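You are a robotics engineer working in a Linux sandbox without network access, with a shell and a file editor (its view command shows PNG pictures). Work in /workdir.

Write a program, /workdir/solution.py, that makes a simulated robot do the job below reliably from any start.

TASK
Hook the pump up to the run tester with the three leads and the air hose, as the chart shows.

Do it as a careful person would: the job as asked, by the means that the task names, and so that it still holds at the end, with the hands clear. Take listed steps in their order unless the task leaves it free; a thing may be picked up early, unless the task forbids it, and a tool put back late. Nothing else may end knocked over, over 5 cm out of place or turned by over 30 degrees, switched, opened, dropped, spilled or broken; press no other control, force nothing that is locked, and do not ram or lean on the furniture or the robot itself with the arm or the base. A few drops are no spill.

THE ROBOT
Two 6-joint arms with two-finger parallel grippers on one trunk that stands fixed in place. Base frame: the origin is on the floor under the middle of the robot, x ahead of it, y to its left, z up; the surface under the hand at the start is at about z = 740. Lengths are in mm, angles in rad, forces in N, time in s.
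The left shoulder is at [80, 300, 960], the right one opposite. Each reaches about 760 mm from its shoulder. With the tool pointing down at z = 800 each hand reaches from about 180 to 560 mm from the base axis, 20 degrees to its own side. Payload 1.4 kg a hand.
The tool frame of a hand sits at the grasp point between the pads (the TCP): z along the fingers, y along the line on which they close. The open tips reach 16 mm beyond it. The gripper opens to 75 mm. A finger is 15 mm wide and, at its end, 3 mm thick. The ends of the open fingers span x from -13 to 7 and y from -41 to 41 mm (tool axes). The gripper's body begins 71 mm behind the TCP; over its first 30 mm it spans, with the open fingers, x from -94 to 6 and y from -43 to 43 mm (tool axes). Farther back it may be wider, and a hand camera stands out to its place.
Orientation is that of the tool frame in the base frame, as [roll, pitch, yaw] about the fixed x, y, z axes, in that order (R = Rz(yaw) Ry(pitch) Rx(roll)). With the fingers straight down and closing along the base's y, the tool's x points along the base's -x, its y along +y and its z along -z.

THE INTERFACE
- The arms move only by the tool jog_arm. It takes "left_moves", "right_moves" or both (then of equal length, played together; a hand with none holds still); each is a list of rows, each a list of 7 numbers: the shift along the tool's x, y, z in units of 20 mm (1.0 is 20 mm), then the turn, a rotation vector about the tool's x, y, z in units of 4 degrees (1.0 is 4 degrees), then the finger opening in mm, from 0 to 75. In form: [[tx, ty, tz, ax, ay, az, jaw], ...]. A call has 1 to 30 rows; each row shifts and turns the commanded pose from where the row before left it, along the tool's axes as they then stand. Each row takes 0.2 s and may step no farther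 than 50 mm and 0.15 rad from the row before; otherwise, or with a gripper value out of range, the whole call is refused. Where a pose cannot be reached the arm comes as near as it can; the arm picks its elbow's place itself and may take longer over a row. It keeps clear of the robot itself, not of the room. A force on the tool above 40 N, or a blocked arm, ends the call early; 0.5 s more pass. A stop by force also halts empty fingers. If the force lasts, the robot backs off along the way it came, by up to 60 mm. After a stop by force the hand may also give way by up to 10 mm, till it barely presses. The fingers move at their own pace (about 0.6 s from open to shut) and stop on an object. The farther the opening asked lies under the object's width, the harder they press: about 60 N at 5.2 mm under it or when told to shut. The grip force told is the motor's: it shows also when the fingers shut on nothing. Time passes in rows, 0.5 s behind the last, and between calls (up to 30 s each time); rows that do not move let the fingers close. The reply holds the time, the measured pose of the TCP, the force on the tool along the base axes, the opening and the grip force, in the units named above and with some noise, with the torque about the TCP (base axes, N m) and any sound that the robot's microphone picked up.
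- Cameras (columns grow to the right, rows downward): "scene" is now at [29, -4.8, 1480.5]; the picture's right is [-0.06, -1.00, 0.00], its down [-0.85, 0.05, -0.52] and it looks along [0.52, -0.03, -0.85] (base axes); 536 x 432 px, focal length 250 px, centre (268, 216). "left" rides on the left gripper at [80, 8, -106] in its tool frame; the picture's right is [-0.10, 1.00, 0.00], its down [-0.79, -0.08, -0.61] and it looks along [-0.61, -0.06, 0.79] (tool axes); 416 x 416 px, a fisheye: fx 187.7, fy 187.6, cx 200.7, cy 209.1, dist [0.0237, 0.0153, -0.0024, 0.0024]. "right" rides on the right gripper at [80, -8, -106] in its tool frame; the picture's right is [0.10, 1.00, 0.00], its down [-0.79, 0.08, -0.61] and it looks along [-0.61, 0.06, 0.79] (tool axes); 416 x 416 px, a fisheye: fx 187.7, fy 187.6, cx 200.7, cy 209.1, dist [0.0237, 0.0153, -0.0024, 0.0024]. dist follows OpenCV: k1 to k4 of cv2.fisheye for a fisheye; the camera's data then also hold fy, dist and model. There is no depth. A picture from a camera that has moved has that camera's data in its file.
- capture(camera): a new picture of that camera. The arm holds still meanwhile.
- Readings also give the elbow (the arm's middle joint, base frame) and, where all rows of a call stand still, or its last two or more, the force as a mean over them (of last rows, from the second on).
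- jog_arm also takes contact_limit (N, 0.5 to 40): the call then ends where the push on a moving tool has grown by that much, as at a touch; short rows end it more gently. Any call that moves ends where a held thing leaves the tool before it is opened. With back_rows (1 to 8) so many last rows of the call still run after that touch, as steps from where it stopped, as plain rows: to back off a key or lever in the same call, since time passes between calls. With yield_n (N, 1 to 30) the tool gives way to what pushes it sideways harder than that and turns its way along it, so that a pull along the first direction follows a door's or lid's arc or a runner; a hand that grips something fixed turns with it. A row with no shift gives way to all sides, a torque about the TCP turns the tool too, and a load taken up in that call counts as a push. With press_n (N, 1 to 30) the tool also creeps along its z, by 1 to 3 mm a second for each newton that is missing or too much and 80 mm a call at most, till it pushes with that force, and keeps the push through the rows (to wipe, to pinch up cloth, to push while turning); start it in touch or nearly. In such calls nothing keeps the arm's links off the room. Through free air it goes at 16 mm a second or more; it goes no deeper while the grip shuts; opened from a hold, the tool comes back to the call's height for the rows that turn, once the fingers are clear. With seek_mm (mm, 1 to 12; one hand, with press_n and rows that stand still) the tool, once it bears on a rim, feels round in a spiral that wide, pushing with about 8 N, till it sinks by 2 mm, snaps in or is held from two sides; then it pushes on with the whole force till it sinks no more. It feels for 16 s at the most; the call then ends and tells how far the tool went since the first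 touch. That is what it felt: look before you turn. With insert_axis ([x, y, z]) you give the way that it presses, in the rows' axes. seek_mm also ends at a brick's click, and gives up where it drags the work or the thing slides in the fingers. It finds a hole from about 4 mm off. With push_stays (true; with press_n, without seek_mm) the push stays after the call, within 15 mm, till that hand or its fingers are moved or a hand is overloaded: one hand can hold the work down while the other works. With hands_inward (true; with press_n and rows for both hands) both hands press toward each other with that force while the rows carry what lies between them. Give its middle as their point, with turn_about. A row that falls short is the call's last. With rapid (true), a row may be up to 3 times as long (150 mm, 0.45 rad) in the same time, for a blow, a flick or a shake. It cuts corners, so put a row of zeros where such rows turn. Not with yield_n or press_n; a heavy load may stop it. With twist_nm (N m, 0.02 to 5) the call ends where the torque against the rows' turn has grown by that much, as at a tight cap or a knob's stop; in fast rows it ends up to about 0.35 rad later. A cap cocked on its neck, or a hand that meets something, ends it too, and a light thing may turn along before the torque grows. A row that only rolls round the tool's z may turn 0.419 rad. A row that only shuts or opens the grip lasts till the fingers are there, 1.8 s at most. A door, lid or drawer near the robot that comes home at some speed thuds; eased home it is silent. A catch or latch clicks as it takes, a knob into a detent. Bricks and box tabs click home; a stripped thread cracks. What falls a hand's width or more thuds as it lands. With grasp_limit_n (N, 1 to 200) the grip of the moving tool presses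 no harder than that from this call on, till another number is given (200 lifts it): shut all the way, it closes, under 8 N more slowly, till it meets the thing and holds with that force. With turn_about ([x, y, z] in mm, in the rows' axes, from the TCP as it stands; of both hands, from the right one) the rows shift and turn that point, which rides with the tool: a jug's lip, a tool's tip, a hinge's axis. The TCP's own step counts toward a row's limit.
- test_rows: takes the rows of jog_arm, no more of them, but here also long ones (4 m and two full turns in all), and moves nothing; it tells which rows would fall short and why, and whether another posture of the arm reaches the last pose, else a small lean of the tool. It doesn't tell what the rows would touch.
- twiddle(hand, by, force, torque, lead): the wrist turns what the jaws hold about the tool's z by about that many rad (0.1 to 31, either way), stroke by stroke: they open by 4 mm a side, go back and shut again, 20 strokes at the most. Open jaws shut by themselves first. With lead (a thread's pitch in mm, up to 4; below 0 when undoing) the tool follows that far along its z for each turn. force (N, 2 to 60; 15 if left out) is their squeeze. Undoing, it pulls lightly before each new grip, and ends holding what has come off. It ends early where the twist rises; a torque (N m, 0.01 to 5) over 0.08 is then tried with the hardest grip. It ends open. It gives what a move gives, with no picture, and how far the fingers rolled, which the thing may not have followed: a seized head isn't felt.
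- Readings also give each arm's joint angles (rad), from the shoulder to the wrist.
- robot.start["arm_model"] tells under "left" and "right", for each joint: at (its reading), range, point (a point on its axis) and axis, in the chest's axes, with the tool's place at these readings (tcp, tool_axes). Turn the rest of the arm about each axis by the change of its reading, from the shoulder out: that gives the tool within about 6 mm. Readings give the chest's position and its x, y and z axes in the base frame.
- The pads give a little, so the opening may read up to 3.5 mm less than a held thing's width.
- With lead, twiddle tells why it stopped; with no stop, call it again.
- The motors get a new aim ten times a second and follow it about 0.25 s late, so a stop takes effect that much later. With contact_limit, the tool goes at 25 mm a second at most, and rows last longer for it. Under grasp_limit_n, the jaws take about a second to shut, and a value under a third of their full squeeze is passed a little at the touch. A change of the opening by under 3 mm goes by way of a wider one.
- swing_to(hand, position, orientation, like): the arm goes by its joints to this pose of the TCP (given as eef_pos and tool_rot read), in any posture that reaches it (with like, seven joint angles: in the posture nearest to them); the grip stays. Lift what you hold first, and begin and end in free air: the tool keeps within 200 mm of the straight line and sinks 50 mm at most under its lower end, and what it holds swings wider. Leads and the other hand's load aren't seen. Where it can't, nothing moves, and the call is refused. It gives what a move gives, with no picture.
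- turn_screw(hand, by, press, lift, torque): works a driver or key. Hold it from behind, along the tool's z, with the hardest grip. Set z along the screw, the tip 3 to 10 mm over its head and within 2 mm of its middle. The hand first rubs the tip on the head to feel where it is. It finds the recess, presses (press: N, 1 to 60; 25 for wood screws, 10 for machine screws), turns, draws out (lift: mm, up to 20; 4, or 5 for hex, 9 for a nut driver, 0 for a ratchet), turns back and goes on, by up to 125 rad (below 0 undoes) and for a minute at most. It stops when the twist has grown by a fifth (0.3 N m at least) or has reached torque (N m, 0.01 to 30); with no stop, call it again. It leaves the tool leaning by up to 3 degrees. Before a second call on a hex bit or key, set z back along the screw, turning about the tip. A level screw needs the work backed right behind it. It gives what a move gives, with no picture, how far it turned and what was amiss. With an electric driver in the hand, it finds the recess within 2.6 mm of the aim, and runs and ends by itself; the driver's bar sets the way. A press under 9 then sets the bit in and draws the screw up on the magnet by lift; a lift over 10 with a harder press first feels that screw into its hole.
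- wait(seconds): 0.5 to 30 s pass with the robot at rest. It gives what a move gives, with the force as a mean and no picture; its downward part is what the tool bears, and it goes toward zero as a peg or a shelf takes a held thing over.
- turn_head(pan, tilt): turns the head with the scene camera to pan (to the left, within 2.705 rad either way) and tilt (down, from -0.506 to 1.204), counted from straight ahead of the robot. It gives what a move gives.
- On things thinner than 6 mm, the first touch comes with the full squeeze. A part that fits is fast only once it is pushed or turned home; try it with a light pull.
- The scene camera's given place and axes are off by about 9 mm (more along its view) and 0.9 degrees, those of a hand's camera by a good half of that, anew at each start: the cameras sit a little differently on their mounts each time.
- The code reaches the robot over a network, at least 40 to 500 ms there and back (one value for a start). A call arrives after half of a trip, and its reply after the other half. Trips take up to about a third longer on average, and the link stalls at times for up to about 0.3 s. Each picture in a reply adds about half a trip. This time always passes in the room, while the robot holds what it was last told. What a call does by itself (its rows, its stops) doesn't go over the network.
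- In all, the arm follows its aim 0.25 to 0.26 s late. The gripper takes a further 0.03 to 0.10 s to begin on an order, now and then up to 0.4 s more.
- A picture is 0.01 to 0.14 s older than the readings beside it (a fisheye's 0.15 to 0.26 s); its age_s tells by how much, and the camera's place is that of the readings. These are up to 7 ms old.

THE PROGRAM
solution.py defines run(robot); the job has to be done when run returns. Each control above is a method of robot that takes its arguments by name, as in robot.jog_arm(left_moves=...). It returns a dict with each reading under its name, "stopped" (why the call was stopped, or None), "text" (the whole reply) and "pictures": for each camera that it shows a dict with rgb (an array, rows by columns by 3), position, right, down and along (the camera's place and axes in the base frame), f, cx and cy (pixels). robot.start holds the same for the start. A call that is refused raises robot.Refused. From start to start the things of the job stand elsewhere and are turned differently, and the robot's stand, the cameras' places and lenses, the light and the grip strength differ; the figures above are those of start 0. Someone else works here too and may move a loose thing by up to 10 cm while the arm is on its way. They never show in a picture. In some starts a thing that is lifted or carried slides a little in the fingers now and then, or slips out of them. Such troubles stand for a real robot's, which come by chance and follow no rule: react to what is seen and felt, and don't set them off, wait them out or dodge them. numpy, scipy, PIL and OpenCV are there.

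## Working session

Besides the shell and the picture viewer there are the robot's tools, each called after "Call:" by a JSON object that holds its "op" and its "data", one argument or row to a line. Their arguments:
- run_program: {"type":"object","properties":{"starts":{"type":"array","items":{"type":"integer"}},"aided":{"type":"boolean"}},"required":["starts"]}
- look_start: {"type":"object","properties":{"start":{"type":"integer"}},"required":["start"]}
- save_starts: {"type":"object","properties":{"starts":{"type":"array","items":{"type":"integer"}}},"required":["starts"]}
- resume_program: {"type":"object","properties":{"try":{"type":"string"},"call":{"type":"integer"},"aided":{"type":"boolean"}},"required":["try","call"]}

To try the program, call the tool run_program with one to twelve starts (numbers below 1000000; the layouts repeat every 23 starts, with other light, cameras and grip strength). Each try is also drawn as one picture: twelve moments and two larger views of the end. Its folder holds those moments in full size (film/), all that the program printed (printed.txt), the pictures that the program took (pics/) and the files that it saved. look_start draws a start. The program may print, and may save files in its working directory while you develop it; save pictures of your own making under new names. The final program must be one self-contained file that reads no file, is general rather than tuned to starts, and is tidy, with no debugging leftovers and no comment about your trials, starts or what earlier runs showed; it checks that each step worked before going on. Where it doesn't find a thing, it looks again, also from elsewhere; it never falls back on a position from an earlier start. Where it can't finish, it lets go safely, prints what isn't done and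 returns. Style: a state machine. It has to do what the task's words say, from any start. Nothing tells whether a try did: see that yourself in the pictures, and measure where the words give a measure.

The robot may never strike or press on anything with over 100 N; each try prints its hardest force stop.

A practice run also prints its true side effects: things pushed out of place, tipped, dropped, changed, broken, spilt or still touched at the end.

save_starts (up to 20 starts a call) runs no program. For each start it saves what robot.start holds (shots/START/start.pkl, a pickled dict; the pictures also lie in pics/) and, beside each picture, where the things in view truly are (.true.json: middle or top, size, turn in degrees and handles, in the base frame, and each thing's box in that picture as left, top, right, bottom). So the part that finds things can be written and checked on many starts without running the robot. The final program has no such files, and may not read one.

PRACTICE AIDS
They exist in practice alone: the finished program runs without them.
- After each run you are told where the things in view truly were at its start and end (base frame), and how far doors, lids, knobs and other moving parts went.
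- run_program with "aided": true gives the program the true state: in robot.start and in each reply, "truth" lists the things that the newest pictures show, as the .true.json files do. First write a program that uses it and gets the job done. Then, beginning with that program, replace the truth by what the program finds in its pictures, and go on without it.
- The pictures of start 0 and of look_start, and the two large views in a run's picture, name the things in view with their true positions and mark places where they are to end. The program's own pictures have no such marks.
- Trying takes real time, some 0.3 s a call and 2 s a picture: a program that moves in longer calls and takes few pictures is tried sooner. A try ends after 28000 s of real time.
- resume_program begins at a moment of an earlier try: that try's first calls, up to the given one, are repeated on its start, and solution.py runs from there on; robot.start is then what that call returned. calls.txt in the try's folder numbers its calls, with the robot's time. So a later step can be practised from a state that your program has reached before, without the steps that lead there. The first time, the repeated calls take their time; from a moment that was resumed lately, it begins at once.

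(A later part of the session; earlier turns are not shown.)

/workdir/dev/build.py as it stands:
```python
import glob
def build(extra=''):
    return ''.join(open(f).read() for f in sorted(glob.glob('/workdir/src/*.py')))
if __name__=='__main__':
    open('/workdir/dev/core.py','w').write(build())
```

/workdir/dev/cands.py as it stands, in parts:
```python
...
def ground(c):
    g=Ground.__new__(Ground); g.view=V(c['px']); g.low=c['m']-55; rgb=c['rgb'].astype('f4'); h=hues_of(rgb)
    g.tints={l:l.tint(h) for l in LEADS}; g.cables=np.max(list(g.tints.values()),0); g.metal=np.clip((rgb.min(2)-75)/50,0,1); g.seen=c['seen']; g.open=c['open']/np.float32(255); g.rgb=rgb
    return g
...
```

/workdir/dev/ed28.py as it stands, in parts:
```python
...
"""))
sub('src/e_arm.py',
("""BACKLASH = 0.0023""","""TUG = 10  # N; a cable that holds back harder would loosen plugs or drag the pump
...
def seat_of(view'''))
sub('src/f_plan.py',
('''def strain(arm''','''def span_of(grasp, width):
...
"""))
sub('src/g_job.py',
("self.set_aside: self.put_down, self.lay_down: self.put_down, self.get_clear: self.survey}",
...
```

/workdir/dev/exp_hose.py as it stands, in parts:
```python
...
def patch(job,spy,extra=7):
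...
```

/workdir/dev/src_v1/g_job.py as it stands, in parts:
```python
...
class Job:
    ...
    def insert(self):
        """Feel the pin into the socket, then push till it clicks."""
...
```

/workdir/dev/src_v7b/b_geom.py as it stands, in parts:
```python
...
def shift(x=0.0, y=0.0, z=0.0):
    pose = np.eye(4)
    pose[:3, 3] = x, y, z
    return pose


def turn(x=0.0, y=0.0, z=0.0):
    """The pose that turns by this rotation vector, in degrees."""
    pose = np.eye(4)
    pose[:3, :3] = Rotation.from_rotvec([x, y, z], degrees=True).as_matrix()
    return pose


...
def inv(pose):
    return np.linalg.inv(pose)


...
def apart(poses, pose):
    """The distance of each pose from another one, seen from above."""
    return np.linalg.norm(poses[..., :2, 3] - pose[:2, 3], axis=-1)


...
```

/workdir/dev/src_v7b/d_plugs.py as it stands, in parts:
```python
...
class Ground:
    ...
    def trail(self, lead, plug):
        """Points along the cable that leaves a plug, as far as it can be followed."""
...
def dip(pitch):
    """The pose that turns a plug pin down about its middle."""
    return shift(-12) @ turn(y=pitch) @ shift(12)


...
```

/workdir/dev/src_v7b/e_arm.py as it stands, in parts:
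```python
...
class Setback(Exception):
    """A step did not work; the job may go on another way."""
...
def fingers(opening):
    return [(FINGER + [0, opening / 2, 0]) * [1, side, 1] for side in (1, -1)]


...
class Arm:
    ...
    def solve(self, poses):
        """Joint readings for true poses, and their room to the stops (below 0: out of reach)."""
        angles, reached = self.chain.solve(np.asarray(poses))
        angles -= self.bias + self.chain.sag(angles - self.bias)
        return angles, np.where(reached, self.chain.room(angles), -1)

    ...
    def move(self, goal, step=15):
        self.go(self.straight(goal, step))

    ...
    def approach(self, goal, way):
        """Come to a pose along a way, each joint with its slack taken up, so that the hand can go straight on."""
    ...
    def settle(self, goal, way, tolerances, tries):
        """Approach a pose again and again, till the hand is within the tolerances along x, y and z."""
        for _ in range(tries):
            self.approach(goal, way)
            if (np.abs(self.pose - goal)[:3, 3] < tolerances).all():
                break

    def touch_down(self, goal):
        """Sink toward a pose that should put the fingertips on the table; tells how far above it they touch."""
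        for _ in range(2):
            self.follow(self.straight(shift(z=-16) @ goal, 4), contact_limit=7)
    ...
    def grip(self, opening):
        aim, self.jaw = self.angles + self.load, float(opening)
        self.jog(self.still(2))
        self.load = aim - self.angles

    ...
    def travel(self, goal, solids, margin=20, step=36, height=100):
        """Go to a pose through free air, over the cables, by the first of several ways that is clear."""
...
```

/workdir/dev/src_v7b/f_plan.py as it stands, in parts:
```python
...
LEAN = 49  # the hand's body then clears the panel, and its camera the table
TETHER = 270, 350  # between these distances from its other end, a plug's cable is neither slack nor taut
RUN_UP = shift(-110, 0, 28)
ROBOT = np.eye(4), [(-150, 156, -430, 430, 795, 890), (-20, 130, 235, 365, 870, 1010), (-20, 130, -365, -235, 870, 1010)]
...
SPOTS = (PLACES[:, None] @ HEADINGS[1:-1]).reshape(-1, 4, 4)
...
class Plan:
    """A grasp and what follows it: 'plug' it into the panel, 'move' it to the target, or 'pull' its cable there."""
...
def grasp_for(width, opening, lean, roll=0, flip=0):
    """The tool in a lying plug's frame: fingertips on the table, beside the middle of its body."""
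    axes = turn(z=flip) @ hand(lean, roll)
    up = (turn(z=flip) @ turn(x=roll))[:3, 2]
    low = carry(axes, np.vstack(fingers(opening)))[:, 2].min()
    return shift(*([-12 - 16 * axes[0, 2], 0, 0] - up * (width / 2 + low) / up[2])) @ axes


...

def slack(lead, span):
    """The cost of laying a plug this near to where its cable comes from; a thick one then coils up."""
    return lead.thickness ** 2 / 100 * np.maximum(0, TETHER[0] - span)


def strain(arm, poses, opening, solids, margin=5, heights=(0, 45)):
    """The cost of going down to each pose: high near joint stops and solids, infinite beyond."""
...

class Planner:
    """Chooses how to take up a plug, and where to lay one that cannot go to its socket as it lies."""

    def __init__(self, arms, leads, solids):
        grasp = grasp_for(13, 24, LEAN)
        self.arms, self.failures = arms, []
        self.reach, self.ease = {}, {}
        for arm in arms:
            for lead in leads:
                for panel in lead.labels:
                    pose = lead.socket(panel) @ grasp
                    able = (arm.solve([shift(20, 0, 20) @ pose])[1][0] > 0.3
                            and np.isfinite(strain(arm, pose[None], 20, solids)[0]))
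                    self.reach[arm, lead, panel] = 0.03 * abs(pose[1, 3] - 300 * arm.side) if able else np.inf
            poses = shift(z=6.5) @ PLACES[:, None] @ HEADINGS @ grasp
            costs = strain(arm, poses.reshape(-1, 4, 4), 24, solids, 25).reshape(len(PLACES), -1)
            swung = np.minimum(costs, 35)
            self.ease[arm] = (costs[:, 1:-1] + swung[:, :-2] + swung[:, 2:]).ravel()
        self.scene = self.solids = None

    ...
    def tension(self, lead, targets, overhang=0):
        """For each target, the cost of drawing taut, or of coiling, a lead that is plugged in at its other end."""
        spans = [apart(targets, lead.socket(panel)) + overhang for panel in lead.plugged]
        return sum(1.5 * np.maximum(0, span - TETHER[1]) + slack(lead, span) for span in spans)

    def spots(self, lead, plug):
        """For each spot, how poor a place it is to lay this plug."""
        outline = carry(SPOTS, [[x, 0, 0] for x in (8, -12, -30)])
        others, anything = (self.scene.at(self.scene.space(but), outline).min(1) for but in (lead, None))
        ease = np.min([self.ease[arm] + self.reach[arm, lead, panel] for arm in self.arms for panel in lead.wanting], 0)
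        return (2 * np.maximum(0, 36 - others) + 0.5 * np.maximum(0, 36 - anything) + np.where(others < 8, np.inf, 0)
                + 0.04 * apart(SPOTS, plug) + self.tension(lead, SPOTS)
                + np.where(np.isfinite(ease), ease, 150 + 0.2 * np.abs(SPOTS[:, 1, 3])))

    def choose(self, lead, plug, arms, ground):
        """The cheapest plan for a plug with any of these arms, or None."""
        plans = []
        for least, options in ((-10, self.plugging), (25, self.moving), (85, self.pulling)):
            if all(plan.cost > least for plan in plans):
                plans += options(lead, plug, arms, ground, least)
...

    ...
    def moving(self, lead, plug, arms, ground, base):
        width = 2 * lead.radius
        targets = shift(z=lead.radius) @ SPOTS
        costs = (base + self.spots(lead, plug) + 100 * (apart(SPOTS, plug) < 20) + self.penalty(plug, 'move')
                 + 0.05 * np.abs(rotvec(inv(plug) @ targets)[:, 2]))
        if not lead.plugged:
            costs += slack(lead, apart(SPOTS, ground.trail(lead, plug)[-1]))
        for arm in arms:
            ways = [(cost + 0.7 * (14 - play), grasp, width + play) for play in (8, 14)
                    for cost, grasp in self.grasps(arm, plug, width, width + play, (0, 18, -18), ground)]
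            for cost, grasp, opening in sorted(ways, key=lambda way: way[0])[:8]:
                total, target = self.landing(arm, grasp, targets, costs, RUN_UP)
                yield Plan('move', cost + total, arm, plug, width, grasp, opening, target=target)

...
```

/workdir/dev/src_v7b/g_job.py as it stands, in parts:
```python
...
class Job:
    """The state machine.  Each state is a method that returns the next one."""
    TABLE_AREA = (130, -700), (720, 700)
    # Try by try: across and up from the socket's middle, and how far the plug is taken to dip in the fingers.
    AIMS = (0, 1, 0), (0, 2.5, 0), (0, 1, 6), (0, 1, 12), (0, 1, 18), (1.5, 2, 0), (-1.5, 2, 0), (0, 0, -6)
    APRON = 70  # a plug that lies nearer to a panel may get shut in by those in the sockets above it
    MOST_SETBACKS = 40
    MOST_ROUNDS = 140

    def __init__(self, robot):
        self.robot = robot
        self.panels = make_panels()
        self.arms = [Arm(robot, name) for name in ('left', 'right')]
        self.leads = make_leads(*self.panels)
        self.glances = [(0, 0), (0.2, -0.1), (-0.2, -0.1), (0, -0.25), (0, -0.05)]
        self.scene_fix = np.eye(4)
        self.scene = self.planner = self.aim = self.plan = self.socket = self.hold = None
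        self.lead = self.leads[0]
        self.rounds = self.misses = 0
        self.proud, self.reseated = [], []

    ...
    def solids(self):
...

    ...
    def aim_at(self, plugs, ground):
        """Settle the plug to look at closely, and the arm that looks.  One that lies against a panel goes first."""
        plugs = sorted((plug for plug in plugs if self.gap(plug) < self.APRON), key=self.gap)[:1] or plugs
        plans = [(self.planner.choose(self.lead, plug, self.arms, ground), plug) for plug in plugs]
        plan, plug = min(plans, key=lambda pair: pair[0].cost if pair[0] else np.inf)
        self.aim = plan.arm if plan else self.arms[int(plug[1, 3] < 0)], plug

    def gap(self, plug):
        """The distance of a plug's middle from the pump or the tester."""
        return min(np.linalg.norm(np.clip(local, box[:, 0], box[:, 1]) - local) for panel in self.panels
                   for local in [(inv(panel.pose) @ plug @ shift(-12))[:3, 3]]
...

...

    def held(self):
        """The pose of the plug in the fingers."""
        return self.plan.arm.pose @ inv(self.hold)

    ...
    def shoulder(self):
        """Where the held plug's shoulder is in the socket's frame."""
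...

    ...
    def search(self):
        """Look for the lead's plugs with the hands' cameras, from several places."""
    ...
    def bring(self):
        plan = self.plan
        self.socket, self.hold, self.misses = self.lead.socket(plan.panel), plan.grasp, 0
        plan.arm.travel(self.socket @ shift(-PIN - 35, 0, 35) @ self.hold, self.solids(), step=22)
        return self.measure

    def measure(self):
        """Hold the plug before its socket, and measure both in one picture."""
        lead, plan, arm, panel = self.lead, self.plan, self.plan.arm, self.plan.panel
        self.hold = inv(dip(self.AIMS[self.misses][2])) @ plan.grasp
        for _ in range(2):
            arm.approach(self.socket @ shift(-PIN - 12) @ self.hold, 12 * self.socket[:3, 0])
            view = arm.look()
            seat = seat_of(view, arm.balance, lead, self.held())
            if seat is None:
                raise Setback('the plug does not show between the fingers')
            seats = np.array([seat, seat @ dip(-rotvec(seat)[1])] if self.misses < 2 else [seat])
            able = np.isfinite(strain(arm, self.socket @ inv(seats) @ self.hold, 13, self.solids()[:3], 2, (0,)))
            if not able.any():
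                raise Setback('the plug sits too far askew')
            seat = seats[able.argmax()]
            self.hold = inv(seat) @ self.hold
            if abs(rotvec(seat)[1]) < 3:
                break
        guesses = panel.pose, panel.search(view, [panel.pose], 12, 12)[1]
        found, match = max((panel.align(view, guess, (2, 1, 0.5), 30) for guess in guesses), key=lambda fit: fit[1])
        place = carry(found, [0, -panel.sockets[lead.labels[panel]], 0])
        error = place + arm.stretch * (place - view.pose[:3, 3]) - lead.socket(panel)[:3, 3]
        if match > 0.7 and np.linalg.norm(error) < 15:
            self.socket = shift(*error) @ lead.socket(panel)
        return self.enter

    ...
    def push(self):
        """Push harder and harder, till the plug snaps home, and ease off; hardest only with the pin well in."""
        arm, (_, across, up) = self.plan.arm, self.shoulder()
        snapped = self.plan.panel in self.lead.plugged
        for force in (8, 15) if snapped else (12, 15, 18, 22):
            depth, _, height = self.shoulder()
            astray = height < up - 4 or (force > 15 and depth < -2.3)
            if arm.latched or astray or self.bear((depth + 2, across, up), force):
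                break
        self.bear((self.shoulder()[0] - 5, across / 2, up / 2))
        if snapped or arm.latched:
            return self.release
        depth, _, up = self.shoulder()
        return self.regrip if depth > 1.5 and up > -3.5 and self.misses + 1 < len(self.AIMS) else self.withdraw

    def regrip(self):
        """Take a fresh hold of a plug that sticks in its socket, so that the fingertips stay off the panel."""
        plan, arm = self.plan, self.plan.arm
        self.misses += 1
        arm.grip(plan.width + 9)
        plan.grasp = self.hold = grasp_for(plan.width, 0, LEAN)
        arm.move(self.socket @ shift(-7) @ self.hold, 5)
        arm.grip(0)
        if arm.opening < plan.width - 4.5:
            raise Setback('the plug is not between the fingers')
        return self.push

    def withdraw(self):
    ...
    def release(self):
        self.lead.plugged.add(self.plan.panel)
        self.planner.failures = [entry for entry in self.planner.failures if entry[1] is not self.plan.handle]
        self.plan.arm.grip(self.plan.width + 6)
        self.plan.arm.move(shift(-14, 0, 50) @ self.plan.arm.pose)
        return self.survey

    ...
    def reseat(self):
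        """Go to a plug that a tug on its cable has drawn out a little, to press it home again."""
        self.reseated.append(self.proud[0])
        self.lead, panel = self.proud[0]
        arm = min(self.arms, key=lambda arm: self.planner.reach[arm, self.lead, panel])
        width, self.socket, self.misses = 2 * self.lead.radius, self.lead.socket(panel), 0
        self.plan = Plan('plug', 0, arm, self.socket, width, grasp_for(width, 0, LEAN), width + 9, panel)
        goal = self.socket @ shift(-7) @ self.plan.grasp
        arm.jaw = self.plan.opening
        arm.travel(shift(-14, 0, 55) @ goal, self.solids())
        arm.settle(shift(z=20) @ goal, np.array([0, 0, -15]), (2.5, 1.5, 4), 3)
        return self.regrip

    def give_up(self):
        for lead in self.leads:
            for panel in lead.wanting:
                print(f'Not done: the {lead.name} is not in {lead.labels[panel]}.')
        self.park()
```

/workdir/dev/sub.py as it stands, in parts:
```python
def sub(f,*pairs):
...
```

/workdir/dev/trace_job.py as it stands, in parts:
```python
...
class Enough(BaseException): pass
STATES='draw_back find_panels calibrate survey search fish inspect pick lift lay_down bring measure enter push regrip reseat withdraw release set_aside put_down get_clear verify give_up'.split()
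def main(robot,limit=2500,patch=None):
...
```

```bash
cd /workdir/dev && cat > ed35.py <<'E'
from sub import sub
sub('src/f_plan.py',
("TETHER = 270, 350  # between these distances from its other end, a plug's cable is neither slack nor taut\n",
 "TETHER = 350  # farther than this from its other end, a plug draws its cable taut\n"),
('''def slack(lead, span):
    """The cost of laying a plug this near to where its cable comes from; a thick one then coils up."""
    return lead.thickness ** 2 / 100 * np.maximum(0, TETHER[0] - span)


''',''),
('''        self.reach, self.ease = {}, {}
        for arm in arms:
            for lead in leads:
                for panel in lead.labels:
                    pose = lead.socket(panel) @ grasp
                    able = (arm.solve([shift(20, 0, 20) @ pose])[1][0] > 0.3
                            and np.isfinite(strain(arm, pose[None], 20, solids)[0]))
                    self.reach[arm, lead, panel] = 0.03 * abs(pose[1, 3] - 300 * arm.side) if able else np.inf
''','''        self.reach, self.roll, self.ease = {}, {}, {}
        for arm in arms:
            for lead, panel in product(leads, leads[0].labels):
                socket, job = lead.socket(panel), (arm, lead, panel)
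                neighbours = [(other.socket(panel), [(-70, 0, -8, 8, -8, 8)]) for other in leads if other is not lead]
                self.roll[job] = roll = roll_for(arm, socket, grasp, solids, neighbours)
                self.reach[job] = np.inf if roll is None else 0.03 * abs(socket[1, 3] - 300 * arm.side) + 0.2 * abs(roll)
'''),
('''class Planner:
''','''def roll_for(arm, socket, grasp, solids, neighbours):
    """How far a hand must roll about a socket's axis to reach across to it; None if it cannot work there."""
    for roll, others in ((0, []), (-30 * arm.side, neighbours)):
        pose = socket @ turn(x=roll) @ grasp
        if arm.solve([shift(20, 0, 20) @ pose])[1][0] > 0.35 and strain(arm, pose[None], 20, solids + others)[0] < np.inf:
            return roll
    return None


class Planner:
'''),
('''        """For each target, the cost of drawing taut, or of coiling, a lead that is plugged in at its other end."""
        spans = [apart(targets, lead.socket(panel)) + overhang for panel in lead.plugged]
        return sum(1.5 * np.maximum(0, span - TETHER[1]) + slack(lead, span) for span in spans)
''','''        """For each target, the cost of drawing taut a lead that is plugged in at its other end."""
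        return sum(1.5 * np.maximum(0, apart(targets, lead.socket(panel)) + overhang - TETHER) for panel in lead.plugged)
'''),
('''        """For each spot, how poor a place it is to lay this plug."""
''','''        """For each spot, how poor a place it is to lay this plug.  A thick cable coils up on a long way round."""
        detour = np.maximum(0, np.max([apart(SPOTS, lead.socket(panel)) for panel in lead.wanting], 0) - 250)
'''),
('''                + 0.04 * apart(SPOTS, plug) + self.tension(lead, SPOTS)
''','''                + 0.04 * apart(SPOTS, plug) + self.tension(lead, SPOTS) + lead.thickness ** 2 / 150 * detour
'''),
('''        if not lead.plugged:
            costs += slack(lead, apart(SPOTS, ground.trail(lead, plug)[-1]))
''',''))
sub('src/e_arm.py',
('''            self.approach(goal, way)
            if (np.abs(self.pose - goal)[:3, 3] < tolerances).all():
                break
''','''            self.approach(goal, way)
            rest = (goal - self.pose)[:3, 3]
            if rest @ way > 11 * np.linalg.norm(way):
                raise Setback('something holds the hand back')
            if (np.abs(rest) < tolerances).all():
                break
'''))
sub('src/g_job.py',
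('''    # Try by try: across and up from the socket's middle, and how far the plug is taken to dip in the fingers.
    AIMS = (0, 1, 0), (0, 2.5, 0), (0, 1, 6), (0, 1, 12), (0, 1, 18), (1.5, 2, 0), (-1.5, 2, 0), (0, 0, -6)
''','''    # Try by try: across and up from the socket's middle, and how much more the plug is taken to dip in the fingers.
    AIMS = (0, 1, 0), (0, 2.5, 0), (0, 1, 6), (0, 0, -6), (0, 1, 12), (1.5, 2, 0), (-1.5, 2, 0)
'''),
("self.rounds = self.misses = 0","self.rounds = self.misses = self.droop = 0"),
('''        """Settle the plug to look at closely, and the arm that looks.  One that lies against a panel goes first."""
        plugs = sorted((plug for plug in plugs if self.gap(plug) < self.APRON), key=self.gap)[:1] or plugs
        plans = [(self.planner.choose(self.lead, plug, self.arms, ground), plug) for plug in plugs]
        plan, plug = min(plans, key=lambda pair: pair[0].cost if pair[0] else np.inf)
''','''        """Settle the plug to look at closely, and the arm that looks.

        One that lies against a panel goes first.  Else the farther one is favoured, which keeps the cable uncrossed.
        """
        plugs = sorted((plug for plug in plugs if self.gap(plug) < self.APRON), key=self.gap)[:1] or plugs
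        plans = [(self.planner.choose(self.lead, plug, self.arms, ground), plug) for plug in plugs]
        farthest = max(plug[0, 3] for plug in plugs)
        plan, plug = min(plans, key=lambda pair: pair[0].cost + min(60, 2 * (farthest - pair[1][0, 3])) if pair[0] else np.inf)
'''),
('''    def held(self):
''','''    def mouth(self):
        """The frame of the plan's socket, rolled as the hand comes to it."""
        return self.lead.socket(self.plan.panel) @ turn(x=self.planner.roll[self.plan.arm, self.lead, self.plan.panel])

    def held(self):
'''),
("self.socket, self.hold, self.misses = self.lead.socket(plan.panel), plan.grasp, 0",
 "self.socket, self.hold, self.misses, self.droop = self.mouth(), plan.grasp, 0, 0"),
('''        """Hold the plug before its socket, and measure both in one picture."""
''','''        """Hold the plug before its socket, and measure both in one picture.

        A plug that sits high in the fingers lay with its tail on a cable, and droops.
        """
'''),
("inv(dip(self.AIMS[self.misses][2]))","inv(dip(self.droop + self.AIMS[self.misses][2]))"),
('''        guesses = panel.pose, panel.search(view, [panel.pose], 12, 12)[1]
''','''        rise = (plan.grasp @ inv(self.hold) @ shift(-12))[2, 3] + 0.6 * lead.radius - 2.4
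        if rise > 1.5 and not self.droop and not self.misses:
            self.droop = min(3.7 * rise, 19)
            return self.measure
        guesses = panel.pose, panel.search(view, [panel.pose], 24, 12)[1]
'''),
('''        if match > 0.7 and np.linalg.norm(error) < 15:
            self.socket = shift(*error) @ lead.socket(panel)
''','''        if match < 0.4 or np.linalg.norm(error) > 30:
            raise Setback(f'{lead.labels[panel]} does not show where it was')
        if match > 0.7:
            self.socket = shift(*error) @ self.mouth()
'''),
('''        if snapped or arm.latched:
            return self.release
        depth, _, up = self.shoulder()
        return self.regrip if depth > 1.5 and up > -3.5 and self.misses + 1 < len(self.AIMS) else self.withdraw

    def regrip(self):
        """Take a fresh hold of a plug that sticks in its socket, so that the fingertips stay off the panel."""
        plan, arm = self.plan, self.plan.arm
        self.misses += 1
        arm.grip(plan.width + 9)
        plan.grasp = self.hold = grasp_for(plan.width, 0, LEAN)
        arm.move(self.socket @ shift(-7) @ self.hold, 5)
        arm.grip(0)
        if arm.opening < plan.width - 4.5:
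            raise Setback('the plug is not between the fingers')
        return self.push
''','''        return self.release if snapped or arm.latched else self.withdraw
'''),
("self.plan.arm.move(shift(-14, 0, 50) @ self.plan.arm.pose)","self.plan.arm.move(shift(*self.socket[:3, :3] @ [-14, 0, 50]) @ self.plan.arm.pose)"),
('''        """Go to a plug that a tug on its cable has drawn out a little, to press it home again."""''',
 '''        """Take hold of a plug that a tug on its cable has drawn out a little, to press it home again."""'''),
('''        width, self.socket, self.misses = 2 * self.lead.radius, self.lead.socket(panel), 0
        self.plan = Plan('plug', 0, arm, self.socket, width, grasp_for(width, 0, LEAN), width + 9, panel)
        goal = self.socket @ shift(-7) @ self.plan.grasp
''','''        width = 2 * self.lead.radius
        self.plan = Plan('plug', 0, arm, self.lead.socket(panel), width, grasp_for(width, 0, LEAN), width + 9, panel)
        self.socket, self.hold, self.misses, self.droop = self.mouth(), self.plan.grasp, 0, 0
        goal = self.socket @ shift(-7) @ self.hold
'''),
('''(2.5, 1.5, 4), 3)
        return self.regrip
''','''(2.5, 1.5, 4), 3)
        arm.move(goal, 5)
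        arm.grip(0)
        if arm.opening < width - 4.5:
            raise Setback('the plug is not between the fingers')
        return self.push
'''))
sub('dev/trace_job.py',("push regrip reseat","push reseat"))
E
python3 ed35.py && python3 build.py && grep -n "Shift\|def pstr" harness.py | head; awk 'length>120{print FILENAME": "FNR": "length}' ../src/[a-g]*.py; python3 t94.py 02 03 2>&1 | head -18 | grep OK | cut -c1-260
```

```text
5:def pstr(T):
../src/d_plugs.py: 113: 123
../src/d_plugs.py: 145: 122
../src/f_plan.py: 8: 121
../src/f_plan.py: 65: 122
../src/f_plan.py: 82: 121
../src/f_plan.py: 95: 121
../src/f_plan.py: 120: 121
../src/f_plan.py: 145: 122
../src/g_job.py: 156: 127
../src/g_job.py: 295: 121
028_start15 107 purple try 1 tilts ['85'] held ['z-0.5/p0'] [('0', '-4.6 -0.4 0.8'), ('9', '4.4 -3.1 3.3'), ('15', '6.2 -4.9 2.0'), ('22', '7.6 -6.4 0.2')] -> OK
029_start40 284 air try 1 tilts ['84'] held ['z-1.5/p0'] [('0', '-5.8 0.1 2.0'), ('9', '2.1 -1.7 1.4'), ('15', '3.8 -3.1 0.1'), ('22', '6.1 -4.4 -1.7')] -> OK
029_start42 155 air try 3 tilts ['76', '76', '82'] held ['z-0.5/p0'] [('0', '-3.8 0.5 1.9'), ('9', '0.3 1.6 3.8'), ('15', '3.3 2.4 2.9'), ('22', '3.6 3.5 1.4')] -> OK
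031_start84 234 blue try 2 tilts ['78', '79'] held ['z1.2/p0'] [('0', '-4.6 -1.2 1.8'), ('9', '2.1 -0.0 5.7'), ('15', '4.6 0.5 4.4'), ('22', '4.9 1.1 3.5')] -> OK
031_start88 605 blue try 1 tilts ['95'] held ['z-1.2/p0'] [('0', '-5.1 0.5 -0.1'), ('9', '-2.7 1.1 1.8'), ('15', '3.3 1.6 -1.3'), ('22', '9.6 2.5 -2.5')] -> OK
032_start35 316 air try 2 tilts ['75', '76'] held ['z1.2/p0'] [('0', '-3.3 0.4 2.3'), ('9', '5.7 2.0 6.9'), ('15', '7.1 2.3 6.0'), ('22', '8.9 3.4 4.7')] -> OK
032_start7 253 air try 3 tilts ['77', '78', '84'] held ['z0.2/p0'] [('0', '-2.8 0.2 2.1'), ('9', '2.0 0.2 3.8'), ('15', '4.5 1.0 2.9'), ('22', '5.1 1.4 2.1')] -> OK
032_start82 80 air try 1 tilts ['85'] held ['z-1.0/p0'] [('0', '-5.1 -0.1 -0.1'), ('9', '4.4 1.0 3.3'), ('15', '8.2 1.2 2.7'), ('22', '9.4 1.5 1.7')] -> OK
034_start134 579 blue try 1 tilts ['90'] held ['z-1.5/p0'] [('0', '-2.9 0.7 1.6'), ('9', '0.2 1.3 3.8'), ('15', '9.5 1.7 1.2'), ('22', '10.2 2.9 -0.3')] -> OK
```

```bash
cd /workdir/dev && cat > ed35b.py <<'E'
from sub import sub
sub('src/g_job.py',
('''        return self.release if snapped or arm.latched else self.withdraw
''','''        if snapped or arm.latched:
            return self.release
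        if self.shoulder()[0] > 1.5:  # the plug has slid back in the fingers and has to be taken up afresh
            self.misses = len(self.AIMS) - 1
        return self.withdraw
'''),
('''        goal = self.socket @ shift(-7) @ self.hold
        arm.jaw = self.plan.opening
        arm.travel(shift(-14, 0, 55) @ goal, self.solids())
        arm.settle(shift(z=20) @ goal, np.array([0, 0, -15]), (2.5, 1.5, 4), 3)
        arm.move(goal, 5)
''','''        arm.jaw = self.plan.opening
        arm.travel(self.socket @ shift(-21, 0, 55) @ self.hold, self.solids())
        arm.settle(self.socket @ shift(-7, 0, 20) @ self.hold, -15 * self.socket[:3, 2], (2.5, 1.5, 4), 3)
        arm.move(self.socket @ shift(-7) @ self.hold, 5)
'''),
('''        plans = [(self.planner.choose(self.lead, plug, self.arms, ground), plug) for plug in plugs]
        farthest = max(plug[0, 3] for plug in plugs)
        plan, plug = min(plans, key=lambda pair: pair[0].cost + min(60, 2 * (farthest - pair[1][0, 3])) if pair[0] else np.inf)
        self.aim = plan.arm if plan else self.arms[int(plug[1, 3] < 0)], plug
''','''        plans = [self.planner.choose(self.lead, plug, self.arms, ground) for plug in plugs]
        ahead = np.array(plugs)[:, 0, 3]
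        best = np.argmin([plan.cost if plan else np.inf for plan in plans] + np.minimum(2 * (ahead.max() - ahead), 60))
        self.aim = plans[best].arm if plans[best] else self.arms[int(plugs[best][1, 3] < 0)], plugs[best]
'''))
E
python3 ed35b.py && python3 build.py && cd .. && cat > solution.py <<'F'
import sys; sys.path.insert(0,'/workdir/dev')
import trace_job, exp_hose
def run(robot): trace_job.main(robot,900,lambda j,s:exp_hose.patch(j,s,0))
# v8a
F
```

```text
(no output)
```

Call:
{"op": "run_program", "data": {
  "starts": [1,3,5,7,8,10,12,13,15,16,19,22],
  "aided": true
}}

```text
start 1: the program ran to its end; ended at 291 s after 123 calls; force stops 0; side effects: none; picture: runs/035_start1/film.png
truly, at the start (base frame, mm): red test lead middle [458.0, 363.0, 743.0]; red plug middle [410.0, 228.0, 746.0], turned -11.0 degrees; red plug middle [453.0, 220.0, 746.0], turned -11.0 degrees; blue test lead middle [412.0, -260.0, 743.0]; blue plug middle [344.0, -134.0, 746.0], turned 19.0 degrees; blue plug middle [386.0, -120.0, 746.0], turned 19.0 degrees; purple test lead middle [467.0, 535.0, 743.0]; purple plug middle [459.0, 392.0, 746.0], turned 1.0 degrees; purple plug middle [503.0, 396.0, 746.0], turned 6.0 degrees; yellow air hose middle [382.0, -113.0, 745.0]; hose plug middle [331.0, 21.0, 747.0], turned 12.0 degrees; hose plug middle [374.0, 30.0, 747.0], turned 12.0 degrees; finished twin pump middle [587.0, 272.0, 859.0], turned -90.0 degrees; hook-up chart middle [788.0, 231.0, 948.0], turned -90.0 degrees
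truly, at the end (base frame, mm): red test lead middle [458.0, 363.0, 743.0]; red plug middle [410.0, 228.0, 746.0], turned -11.0 degrees; red plug middle [453.0, 220.0, 746.0], turned -11.0 degrees; blue test lead middle [402.0, -262.0, 743.0]; blue plug middle [343.0, -135.0, 746.0], turned -2.0 degrees; blue plug middle [386.0, -120.0, 746.0], turned 19.0 degrees; purple test lead middle [467.0, 535.0, 743.0]; purple plug middle [459.0, 392.0, 746.0], turned 1.0 degrees; purple plug middle [503.0, 396.0, 746.0], turned 6.0 degrees; yellow air hose middle [409.0, 73.0, 775.0]; hose plug middle [519.0, 233.0, 802.0], turned -88.0 degrees; hose plug middle [519.0, -88.0, 802.0], turned -89.0 degrees; head gasket middle [455.0, -770.0, 758.0], turned -90.0 degrees
real 170 t 290 calls 123 pics 31 plugged [0, 0, 0, 2] setbacks [999, 999, 999, 0] rounds 4

start 3: the program ran to its end; ended at 527 s after 201 calls; force stops 0; side effects: none; picture: runs/035_start3/film.png
truly, at the start (base frame, mm): red test lead middle [386.0, 404.0, 743.0]; red plug middle [388.0, 261.0, 746.0], turned 9.0 degrees; red plug middle [431.0, 268.0, 746.0], turned 9.0 degrees; blue test lead middle [397.0, -277.0, 743.0]; blue plug middle [342.0, -152.0, 746.0], turned 38.0 degrees; blue plug middle [382.0, -136.0, 746.0], turned 11.0 degrees; purple test lead middle [469.0, 252.0, 743.0]; purple plug middle [427.0, 114.0, 746.0], turned -8.0 degrees; purple plug middle [471.0, 108.0, 746.0], turned -8.0 degrees; yellow air hose middle [396.0, -328.0, 746.0]; hose plug middle [462.0, -200.0, 748.0], turned -41.0 degrees; hose plug middle [497.0, -227.0, 747.0], turned -36.0 degrees; finished twin pump middle [587.0, 122.0, 859.0], turned -90.0 degrees
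truly, at the end (base frame, mm): red test lead middle [386.0, 404.0, 743.0]; red plug middle [388.0, 261.0, 746.0], turned 9.0 degrees; red plug middle [431.0, 268.0, 746.0], turned 9.0 degrees; blue test lead middle [397.0, -277.0, 743.0]; blue plug middle [344.0, -150.0, 746.0], turned 33.0 degrees; blue plug middle [382.0, -136.0, 746.0], turned 11.0 degrees; purple test lead middle [469.0, 252.0, 743.0]; purple plug middle [427.0, 114.0, 746.0], turned -8.0 degrees; purple plug middle [471.0, 108.0, 746.0], turned -8.0 degrees; yellow air hose middle [424.0, -76.0, 784.0]; hose plug middle [519.0, 83.0, 802.0], turned 92.0 degrees; hose plug middle [518.0, -237.0, 802.0], turned 91.0 degrees
real 293 t 527 calls 201 pics 49 plugged [0, 0, 0, 2] setbacks [999, 999, 999, 7] rounds 12

start 5: the program ran to its end; ended at 379 s after 172 calls; force stops 3, the hardest at 44 N; side effects: none; picture: runs/035_start5/film.png
truly, at the start (base frame, mm): red test lead middle [363.0, 390.0, 743.0]; red plug middle [359.0, 246.0, 746.0], turned 7.0 degrees; red plug middle [403.0, 253.0, 746.0], turned 8.0 degrees; blue test lead middle [505.0, -187.0, 743.0]; blue plug middle [477.0, -47.0, 746.0], turned 2.0 degrees; blue plug middle [521.0, -45.0, 746.0], turned 2.0 degrees; purple test lead middle [392.0, 481.0, 744.0]; purple plug middle [447.0, 349.0, 746.0], turned 25.0 degrees; purple plug middle [484.0, 372.0, 746.0], turned 33.0 degrees; yellow air hose middle [417.0, -166.0, 744.0]; hose plug middle [339.0, -47.0, 747.0], turned 26.0 degrees; hose plug middle [379.0, -27.0, 747.0], turned 25.0 degrees; finished twin pump middle [587.0, 222.0, 859.0], turned -90.0 degrees
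truly, at the end (base frame, mm): red test lead middle [363.0, 390.0, 743.0]; red plug middle [359.0, 246.0, 746.0], turned 7.0 degrees; red plug middle [403.0, 253.0, 746.0], turned 8.0 degrees; blue test lead middle [505.0, -187.0, 743.0]; blue plug middle [477.0, -47.0, 746.0], turned 2.0 degrees; blue plug middle [521.0, -45.0, 746.0], turned 2.0 degrees; purple test lead middle [392.0, 481.0, 744.0]; yellow air hose middle [409.0, 24.0, 775.0]; hose plug middle [519.0, 183.0, 802.0], turned 87.0 degrees; hose plug middle [519.0, -138.0, 801.0], turned -87.0 degrees
real 236 t 379 calls 172 pics 41 plugged [0, 0, 0, 2] setbacks [999, 999, 999, 3] rounds 4

start 7: the program ran to its end; ended at 307 s after 125 calls; force stops 0; side effects: none; picture: runs/035_start7/film.png
truly, at the start (base frame, mm): red test lead middle [357.0, 352.0, 743.0]; red plug middle [308.0, 217.0, 746.0], turned -11.0 degrees; red plug middle [352.0, 209.0, 746.0], turned -11.0 degrees; blue test lead middle [222.0, -190.0, 733.0]; blue plug middle [261.0, -53.0, 746.0], turned -28.0 degrees; blue plug middle [300.0, -74.0, 746.0], turned -28.0 degrees; purple test lead middle [546.0, 463.0, 743.0]; purple plug middle [447.0, 358.0, 746.0], turned -35.0 degrees; purple plug middle [484.0, 334.0, 746.0], turned -34.0 degrees; yellow air hose middle [512.0, -223.0, 744.0]; hose plug middle [464.0, -89.0, 747.0], turned 11.0 degrees; hose plug middle [508.0, -80.0, 747.0], turned 11.0 degrees; finished twin pump middle [587.0, 222.0, 859.0], turned -90.0 degrees
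truly, at the end (base frame, mm): red test lead middle [357.0, 352.0, 743.0]; red plug middle [308.0, 217.0, 746.0], turned -11.0 degrees; red plug middle [352.0, 209.0, 746.0], turned -11.0 degrees; blue test lead middle [212.0, -198.0, 729.0]; blue plug middle [263.0, -60.0, 746.0], turned -31.0 degrees; blue plug middle [294.0, -94.0, 746.0], turned -27.0 degrees; purple test lead middle [546.0, 463.0, 743.0]; purple plug middle [447.0, 358.0, 746.0], turned -35.0 degrees; purple plug middle [484.0, 334.0, 746.0], turned -34.0 degrees; yellow air hose middle [409.0, 26.0, 785.0]; hose plug middle [519.0, -138.0, 802.0], turned 89.0 degrees; hose plug middle [519.0, 183.0, 802.0], turned 91.0 degrees
real 185 t 307 calls 125 pics 33 plugged [0, 0, 0, 2] setbacks [999, 999, 999, 0] rounds 4

start 8: the program ran to its end; ended at 516 s after 210 calls; force stops 0; side effects: none; picture: runs/035_start8/film.png
truly, at the start (base frame, mm): red test lead middle [318.0, 233.0, 743.0]; red plug middle [365.0, 98.0, 746.0], turned 28.0 degrees; red plug middle [404.0, 118.0, 746.0], turned 28.0 degrees; blue test lead middle [338.0, -288.0, 743.0]; blue plug middle [237.0, -187.0, 746.0], turned 36.0 degrees; blue plug middle [272.0, -161.0, 746.0], turned 36.0 degrees; purple test lead middle [391.0, 395.0, 743.0]; purple plug middle [372.0, 253.0, 746.0], turned 1.0 degrees; purple plug middle [416.0, 254.0, 746.0], turned 1.0 degrees; yellow air hose middle [438.0, -213.0, 744.0]; hose plug middle [349.0, -102.0, 747.0], turned 30.0 degrees; hose plug middle [387.0, -80.0, 747.0], turned 30.0 degrees; finished twin pump middle [537.0, 172.0, 859.0], turned -90.0 degrees
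truly, at the end (base frame, mm): red test lead middle [318.0, 233.0, 743.0]; red plug middle [365.0, 98.0, 746.0], turned 28.0 degrees; red plug middle [404.0, 118.0, 746.0], turned 28.0 degrees; blue test lead middle [338.0, -287.0, 743.0]; blue plug middle [237.0, -187.0, 746.0], turned 36.0 degrees; blue plug middle [272.0, -161.0, 746.0], turned 37.0 degrees; purple test lead middle [391.0, 395.0, 743.0]; purple plug middle [372.0, 253.0, 746.0], turned 1.0 degrees; purple plug middle [416.0, 254.0, 746.0], turned 1.0 degrees; yellow air hose middle [372.0, -26.0, 782.0]; hose plug middle [468.0, -187.0, 802.0], turned -90.0 degrees; hose plug middle [469.0, 133.0, 802.0], turned -88.0 degrees
real 300 t 516 calls 210 pics 44 plugged [0, 0, 0, 2] setbacks [999, 999, 999, 1] rounds 5

start 10: the program ran to its end; ended at 226 s after 105 calls; force stops 0; side effects: none; picture: runs/035_start10/film.png
truly, at the start (base frame, mm): red test lead middle [415.0, 393.0, 743.0]; red plug middle [321.0, 285.0, 746.0], turned -32.0 degrees; red plug middle [359.0, 262.0, 746.0], turned -32.0 degrees; blue test lead middle [395.0, -230.0, 743.0]; blue plug middle [453.0, -100.0, 746.0], turned -28.0 degrees; blue plug middle [490.0, -123.0, 746.0], turned -34.0 degrees; purple test lead middle [479.0, 273.0, 743.0]; purple plug middle [443.0, 141.0, 746.0], turned -19.0 degrees; purple plug middle [484.0, 127.0, 746.0], turned -19.0 degrees; yellow air hose middle [371.0, -194.0, 746.0]; hose plug middle [329.0, -57.0, 747.0], turned 9.0 degrees; hose plug middle [373.0, -51.0, 747.0], turned 9.0 degrees
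truly, at the end (base frame, mm): red test lead middle [415.0, 393.0, 743.0]; red plug middle [321.0, 285.0, 746.0], turned -32.0 degrees; red plug middle [359.0, 262.0, 746.0], turned -32.0 degrees; blue test lead middle [398.0, -232.0, 743.0]; blue plug middle [453.0, -100.0, 746.0], turned -29.0 degrees; blue plug middle [490.0, -123.0, 746.0], turned -34.0 degrees; purple test lead middle [479.0, 273.0, 743.0]; purple plug middle [443.0, 141.0, 746.0], turned -19.0 degrees; purple plug middle [484.0, 127.0, 746.0], turned -19.0 degrees; yellow air hose middle [409.0, -26.0, 776.0]; hose plug middle [519.0, 134.0, 802.0], turned 86.0 degrees; hose plug middle [519.0, -188.0, 802.0], turned -89.0 degrees
real 140 t 226 calls 105 pics 31 plugged [0, 0, 0, 2] setbacks [999, 999, 999, 0] rounds 3

start 12: the program ran to its end; ended at 770 s after 268 calls; force stops 0; side effects: none; picture: runs/035_start12/film.png
truly, at the start (base frame, mm): red test lead middle [455.0, 469.0, 743.0]; red plug middle [356.0, 360.0, 746.0], turned -36.0 degrees; red plug middle [397.0, 343.0, 746.0], turned -34.0 degrees; blue test lead middle [380.0, -179.0, 743.0]; blue plug middle [383.0, -36.0, 746.0], turned -10.0 degrees; blue plug middle [427.0, -44.0, 746.0], turned -10.0 degrees; purple test lead middle [552.0, 535.0, 743.0]; purple plug middle [575.0, 394.0, 746.0], turned 14.0 degrees; yellow air hose middle [546.0, -274.0, 744.0]; hose plug middle [463.0, -157.0, 747.0], turned 26.0 degrees; hose plug middle [503.0, -138.0, 747.0], turned 26.0 degrees
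truly, at the end (base frame, mm): red test lead middle [455.0, 469.0, 743.0]; red plug middle [356.0, 360.0, 746.0], turned -36.0 degrees; red plug middle [397.0, 343.0, 746.0], turned -34.0 degrees; blue test lead middle [378.0, -179.0, 743.0]; blue plug middle [383.0, -36.0, 746.0], turned -10.0 degrees; blue plug middle [427.0, -44.0, 746.0], turned -10.0 degrees; purple test lead middle [552.0, 535.0, 743.0]; purple plug middle [575.0, 394.0, 746.0], turned 14.0 degrees; purple plug middle [618.0, 408.0, 746.0], turned 20.0 degrees; yellow air hose middle [442.0, 29.0, 786.0]; hose plug middle [519.0, -137.0, 802.0], turned -89.0 degrees; hose plug middle [519.0, 184.0, 802.0], turned -90.0 degrees; head gasket middle [455.0, -820.0, 758.0], turned -90.0 degrees
real 385 t 769 calls 268 pics 60 plugged [0, 0, 0, 2] setbacks [999, 999, 999, 2] rounds 11

start 13: the program ran to its end; ended at 618 s after 209 calls; force stops 0; side effects: none; picture: runs/035_start13/film.png
truly, at the start (base frame, mm): red test lead middle [345.0, 427.0, 743.0]; red plug middle [315.0, 287.0, 746.0], turned -3.0 degrees; red plug middle [358.0, 285.0, 746.0], turned -3.0 degrees; blue test lead middle [364.0, -247.0, 743.0]; blue plug middle [376.0, -105.0, 746.0], turned -14.0 degrees; blue plug middle [418.0, -115.0, 746.0], turned -14.0 degrees; purple test lead middle [591.0, 575.0, 743.0]; purple plug middle [504.0, 462.0, 746.0], turned -29.0 degrees; purple plug middle [543.0, 441.0, 746.0], turned -28.0 degrees; yellow air hose middle [491.0, -279.0, 744.0]; hose plug middle [469.0, -138.0, 747.0], turned 0.0 degrees; hose plug middle [513.0, -138.0, 747.0], turned 0.0 degrees; finished twin pump middle [587.0, 272.0, 859.0], turned -90.0 degrees
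truly, at the end (base frame, mm): red test lead middle [345.0, 427.0, 743.0]; red plug middle [315.0, 287.0, 746.0], turned -3.0 degrees; red plug middle [358.0, 285.0, 746.0], turned -3.0 degrees; blue test lead middle [364.0, -247.0, 743.0]; blue plug middle [376.0, -103.0, 746.0], turned -11.0 degrees; blue plug middle [418.0, -115.0, 746.0], turned -15.0 degrees; purple test lead middle [591.0, 575.0, 743.0]; purple plug middle [504.0, 462.0, 746.0], turned -29.0 degrees; purple plug middle [543.0, 441.0, 746.0], turned -28.0 degrees; yellow air hose middle [459.0, 80.0, 797.0]; hose plug middle [519.0, 233.0, 802.0], turned -89.0 degrees; hose plug middle [518.0, -87.0, 802.0], turned -92.0 degrees; head gasket middle [455.0, -770.0, 758.0], turned -90.0 degrees
real 320 t 618 calls 209 pics 45 plugged [0, 0, 0, 2] setbacks [999, 999, 999, 4] rounds 8

start 15: the program ran to its end; ended at 226 s after 108 calls; force stops 0; side effects: none; picture: runs/035_start15/film.png
truly, at the start (base frame, mm): red test lead middle [387.0, 350.0, 743.0]; red plug middle [305.0, 233.0, 746.0], turned -26.0 degrees; red plug middle [344.0, 214.0, 746.0], turned -26.0 degrees; blue test lead middle [400.0, -326.0, 743.0]; blue plug middle [381.0, -184.0, 746.0], turned -1.0 degrees; blue plug middle [425.0, -185.0, 746.0], turned -1.0 degrees; purple test lead middle [513.0, 420.0, 743.0]; purple plug middle [432.0, 302.0, 746.0], turned -26.0 degrees; purple plug middle [472.0, 283.0, 746.0], turned -26.0 degrees; yellow air hose middle [343.0, -172.0, 744.0]; hose plug middle [318.0, -31.0, 747.0], turned 1.0 degrees; hose plug middle [363.0, -30.0, 747.0], turned 1.0 degrees; finished twin pump middle [587.0, 222.0, 859.0], turned -90.0 degrees
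truly, at the end (base frame, mm): red test lead middle [387.0, 350.0, 743.0]; red plug middle [305.0, 233.0, 746.0], turned -26.0 degrees; red plug middle [344.0, 214.0, 746.0], turned -26.0 degrees; blue test lead middle [400.0, -326.0, 743.0]; blue plug middle [381.0, -184.0, 746.0], turned -1.0 degrees; blue plug middle [425.0, -185.0, 746.0], turned -1.0 degrees; purple test lead middle [513.0, 420.0, 743.0]; purple plug middle [432.0, 302.0, 746.0], turned -26.0 degrees; purple plug middle [472.0, 283.0, 746.0], turned -26.0 degrees; yellow air hose middle [409.0, 24.0, 777.0]; hose plug middle [519.0, 183.0, 802.0], turned 90.0 degrees; hose plug middle [519.0, -138.0, 802.0], turned -89.0 degrees; head gasket middle [455.0, -820.0, 758.0], turned -90.0 degrees
real 142 t 226 calls 108 pics 31 plugged [0, 0, 0, 2] setbacks [999, 999, 999, 0] rounds 3

start 16: the program ran to its end; ended at 238 s after 108 calls; force stops 0; side effects: none; picture: runs/035_start16/film.png
truly, at the start (base frame, mm): red test lead middle [327.0, 405.0, 743.0]; red plug middle [263.0, 277.0, 746.0], turned -18.0 degrees; red plug middle [305.0, 264.0, 746.0], turned -18.0 degrees; blue test lead middle [316.0, -236.0, 743.0]; blue plug middle [219.0, -130.0, 746.0], turned 28.0 degrees; blue plug middle [257.0, -106.0, 746.0], turned 33.0 degrees; purple test lead middle [398.0, 500.0, 743.0]; purple plug middle [426.0, 360.0, 746.0], turned 16.0 degrees; purple plug middle [468.0, 375.0, 746.0], turned 22.0 degrees; yellow air hose middle [319.0, -181.0, 746.0]; hose plug middle [336.0, -40.0, 747.0], turned -18.0 degrees; hose plug middle [380.0, -51.0, 747.0], turned -15.0 degrees; finished twin pump middle [537.0, 222.0, 859.0], turned -90.0 degrees
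truly, at the end (base frame, mm): red test lead middle [327.0, 405.0, 743.0]; red plug middle [263.0, 277.0, 746.0], turned -18.0 degrees; red plug middle [305.0, 264.0, 746.0], turned -18.0 degrees; blue test lead middle [316.0, -236.0, 743.0]; blue plug middle [219.0, -130.0, 746.0], turned 28.0 degrees; blue plug middle [257.0, -105.0, 746.0], turned 31.0 degrees; purple test lead middle [398.0, 500.0, 743.0]; purple plug middle [426.0, 360.0, 746.0], turned 16.0 degrees; purple plug middle [468.0, 375.0, 746.0], turned 22.0 degrees; yellow air hose middle [359.0, 23.0, 776.0]; hose plug middle [469.0, 183.0, 802.0], turned 86.0 degrees; hose plug middle [469.0, -138.0, 802.0], turned -89.0 degrees; head gasket middle [405.0, -820.0, 758.0], turned -90.0 degrees
real 146 t 237 calls 108 pics 31 plugged [0, 0, 0, 2] setbacks [999, 999, 999, 0] rounds 3

start 19: the program ran to its end; ended at 353 s after 147 calls; force stops 0; side effects: none; picture: runs/035_start19/film.png
truly, at the start (base frame, mm): red test lead middle [399.0, 230.0, 743.0]; red plug middle [335.0, 102.0, 746.0], turned -18.0 degrees; red plug middle [377.0, 89.0, 746.0], turned -18.0 degrees; blue test lead middle [447.0, -222.0, 743.0]; blue plug middle [348.0, -118.0, 746.0], turned 35.0 degrees; blue plug middle [384.0, -93.0, 746.0], turned 35.0 degrees; purple test lead middle [499.0, 217.0, 743.0]; purple plug middle [459.0, 79.0, 746.0], turned -7.0 degrees; purple plug middle [503.0, 74.0, 746.0], turned -7.0 degrees; yellow air hose middle [490.0, -289.0, 746.0]; hose plug middle [472.0, -147.0, 748.0], turned -7.0 degrees; hose plug middle [517.0, -148.0, 747.0], turned 0.0 degrees; finished twin pump middle [587.0, 122.0, 859.0], turned -90.0 degrees
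truly, at the end (base frame, mm): red test lead middle [399.0, 230.0, 743.0]; red plug middle [335.0, 102.0, 746.0], turned -18.0 degrees; red plug middle [377.0, 89.0, 746.0], turned -18.0 degrees; blue test lead middle [447.0, -222.0, 743.0]; blue plug middle [348.0, -118.0, 746.0], turned 36.0 degrees; blue plug middle [383.0, -94.0, 746.0], turned 37.0 degrees; purple test lead middle [500.0, 220.0, 743.0]; yellow air hose middle [409.0, -77.0, 775.0]; hose plug middle [519.0, 83.0, 802.0], turned -89.0 degrees; hose plug middle [519.0, -238.0, 802.0], turned -90.0 degrees
real 202 t 353 calls 147 pics 35 plugged [0, 0, 0, 2] setbacks [999, 999, 999, 0] rounds 5

start 22: the program ran to its end; ended at 290 s after 130 calls; force stops 0; side effects: none; picture: runs/035_start22/film.png
truly, at the start (base frame, mm): red test lead middle [326.0, 279.0, 743.0]; red plug middle [330.0, 136.0, 746.0], turned 10.0 degrees; red plug middle [373.0, 144.0, 746.0], turned 10.0 degrees; blue test lead middle [360.0, -356.0, 743.0]; blue plug middle [302.0, -226.0, 746.0], turned 15.0 degrees; blue plug middle [345.0, -214.0, 746.0], turned 15.0 degrees; purple test lead middle [452.0, 229.0, 743.0]; purple plug middle [455.0, 86.0, 746.0], turned 10.0 degrees; purple plug middle [498.0, 93.0, 746.0], turned 10.0 degrees; yellow air hose middle [485.0, -329.0, 744.0]; hose plug middle [444.0, -192.0, 747.0], turned 8.0 degrees; hose plug middle [488.0, -186.0, 747.0], turned 8.0 degrees; finished twin pump middle [587.0, 122.0, 859.0], turned -90.0 degrees
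truly, at the end (base frame, mm): red test lead middle [326.0, 279.0, 743.0]; red plug middle [330.0, 136.0, 746.0], turned 10.0 degrees; red plug middle [373.0, 144.0, 746.0], turned 10.0 degrees; blue test lead middle [358.0, -356.0, 743.0]; blue plug middle [302.0, -224.0, 746.0], turned 15.0 degrees; blue plug middle [344.0, -214.0, 746.0], turned 12.0 degrees; purple test lead middle [452.0, 229.0, 743.0]; purple plug middle [455.0, 86.0, 746.0], turned 10.0 degrees; purple plug middle [498.0, 93.0, 746.0], turned 10.0 degrees; yellow air hose middle [421.0, -77.0, 782.0]; hose plug middle [519.0, -238.0, 802.0], turned -90.0 degrees; hose plug middle [519.0, 83.0, 802.0], turned -89.0 degrees
real 181 t 290 calls 130 pics 33 plugged [0, 0, 0, 2] setbacks [999, 999, 999, 0] rounds 4
```

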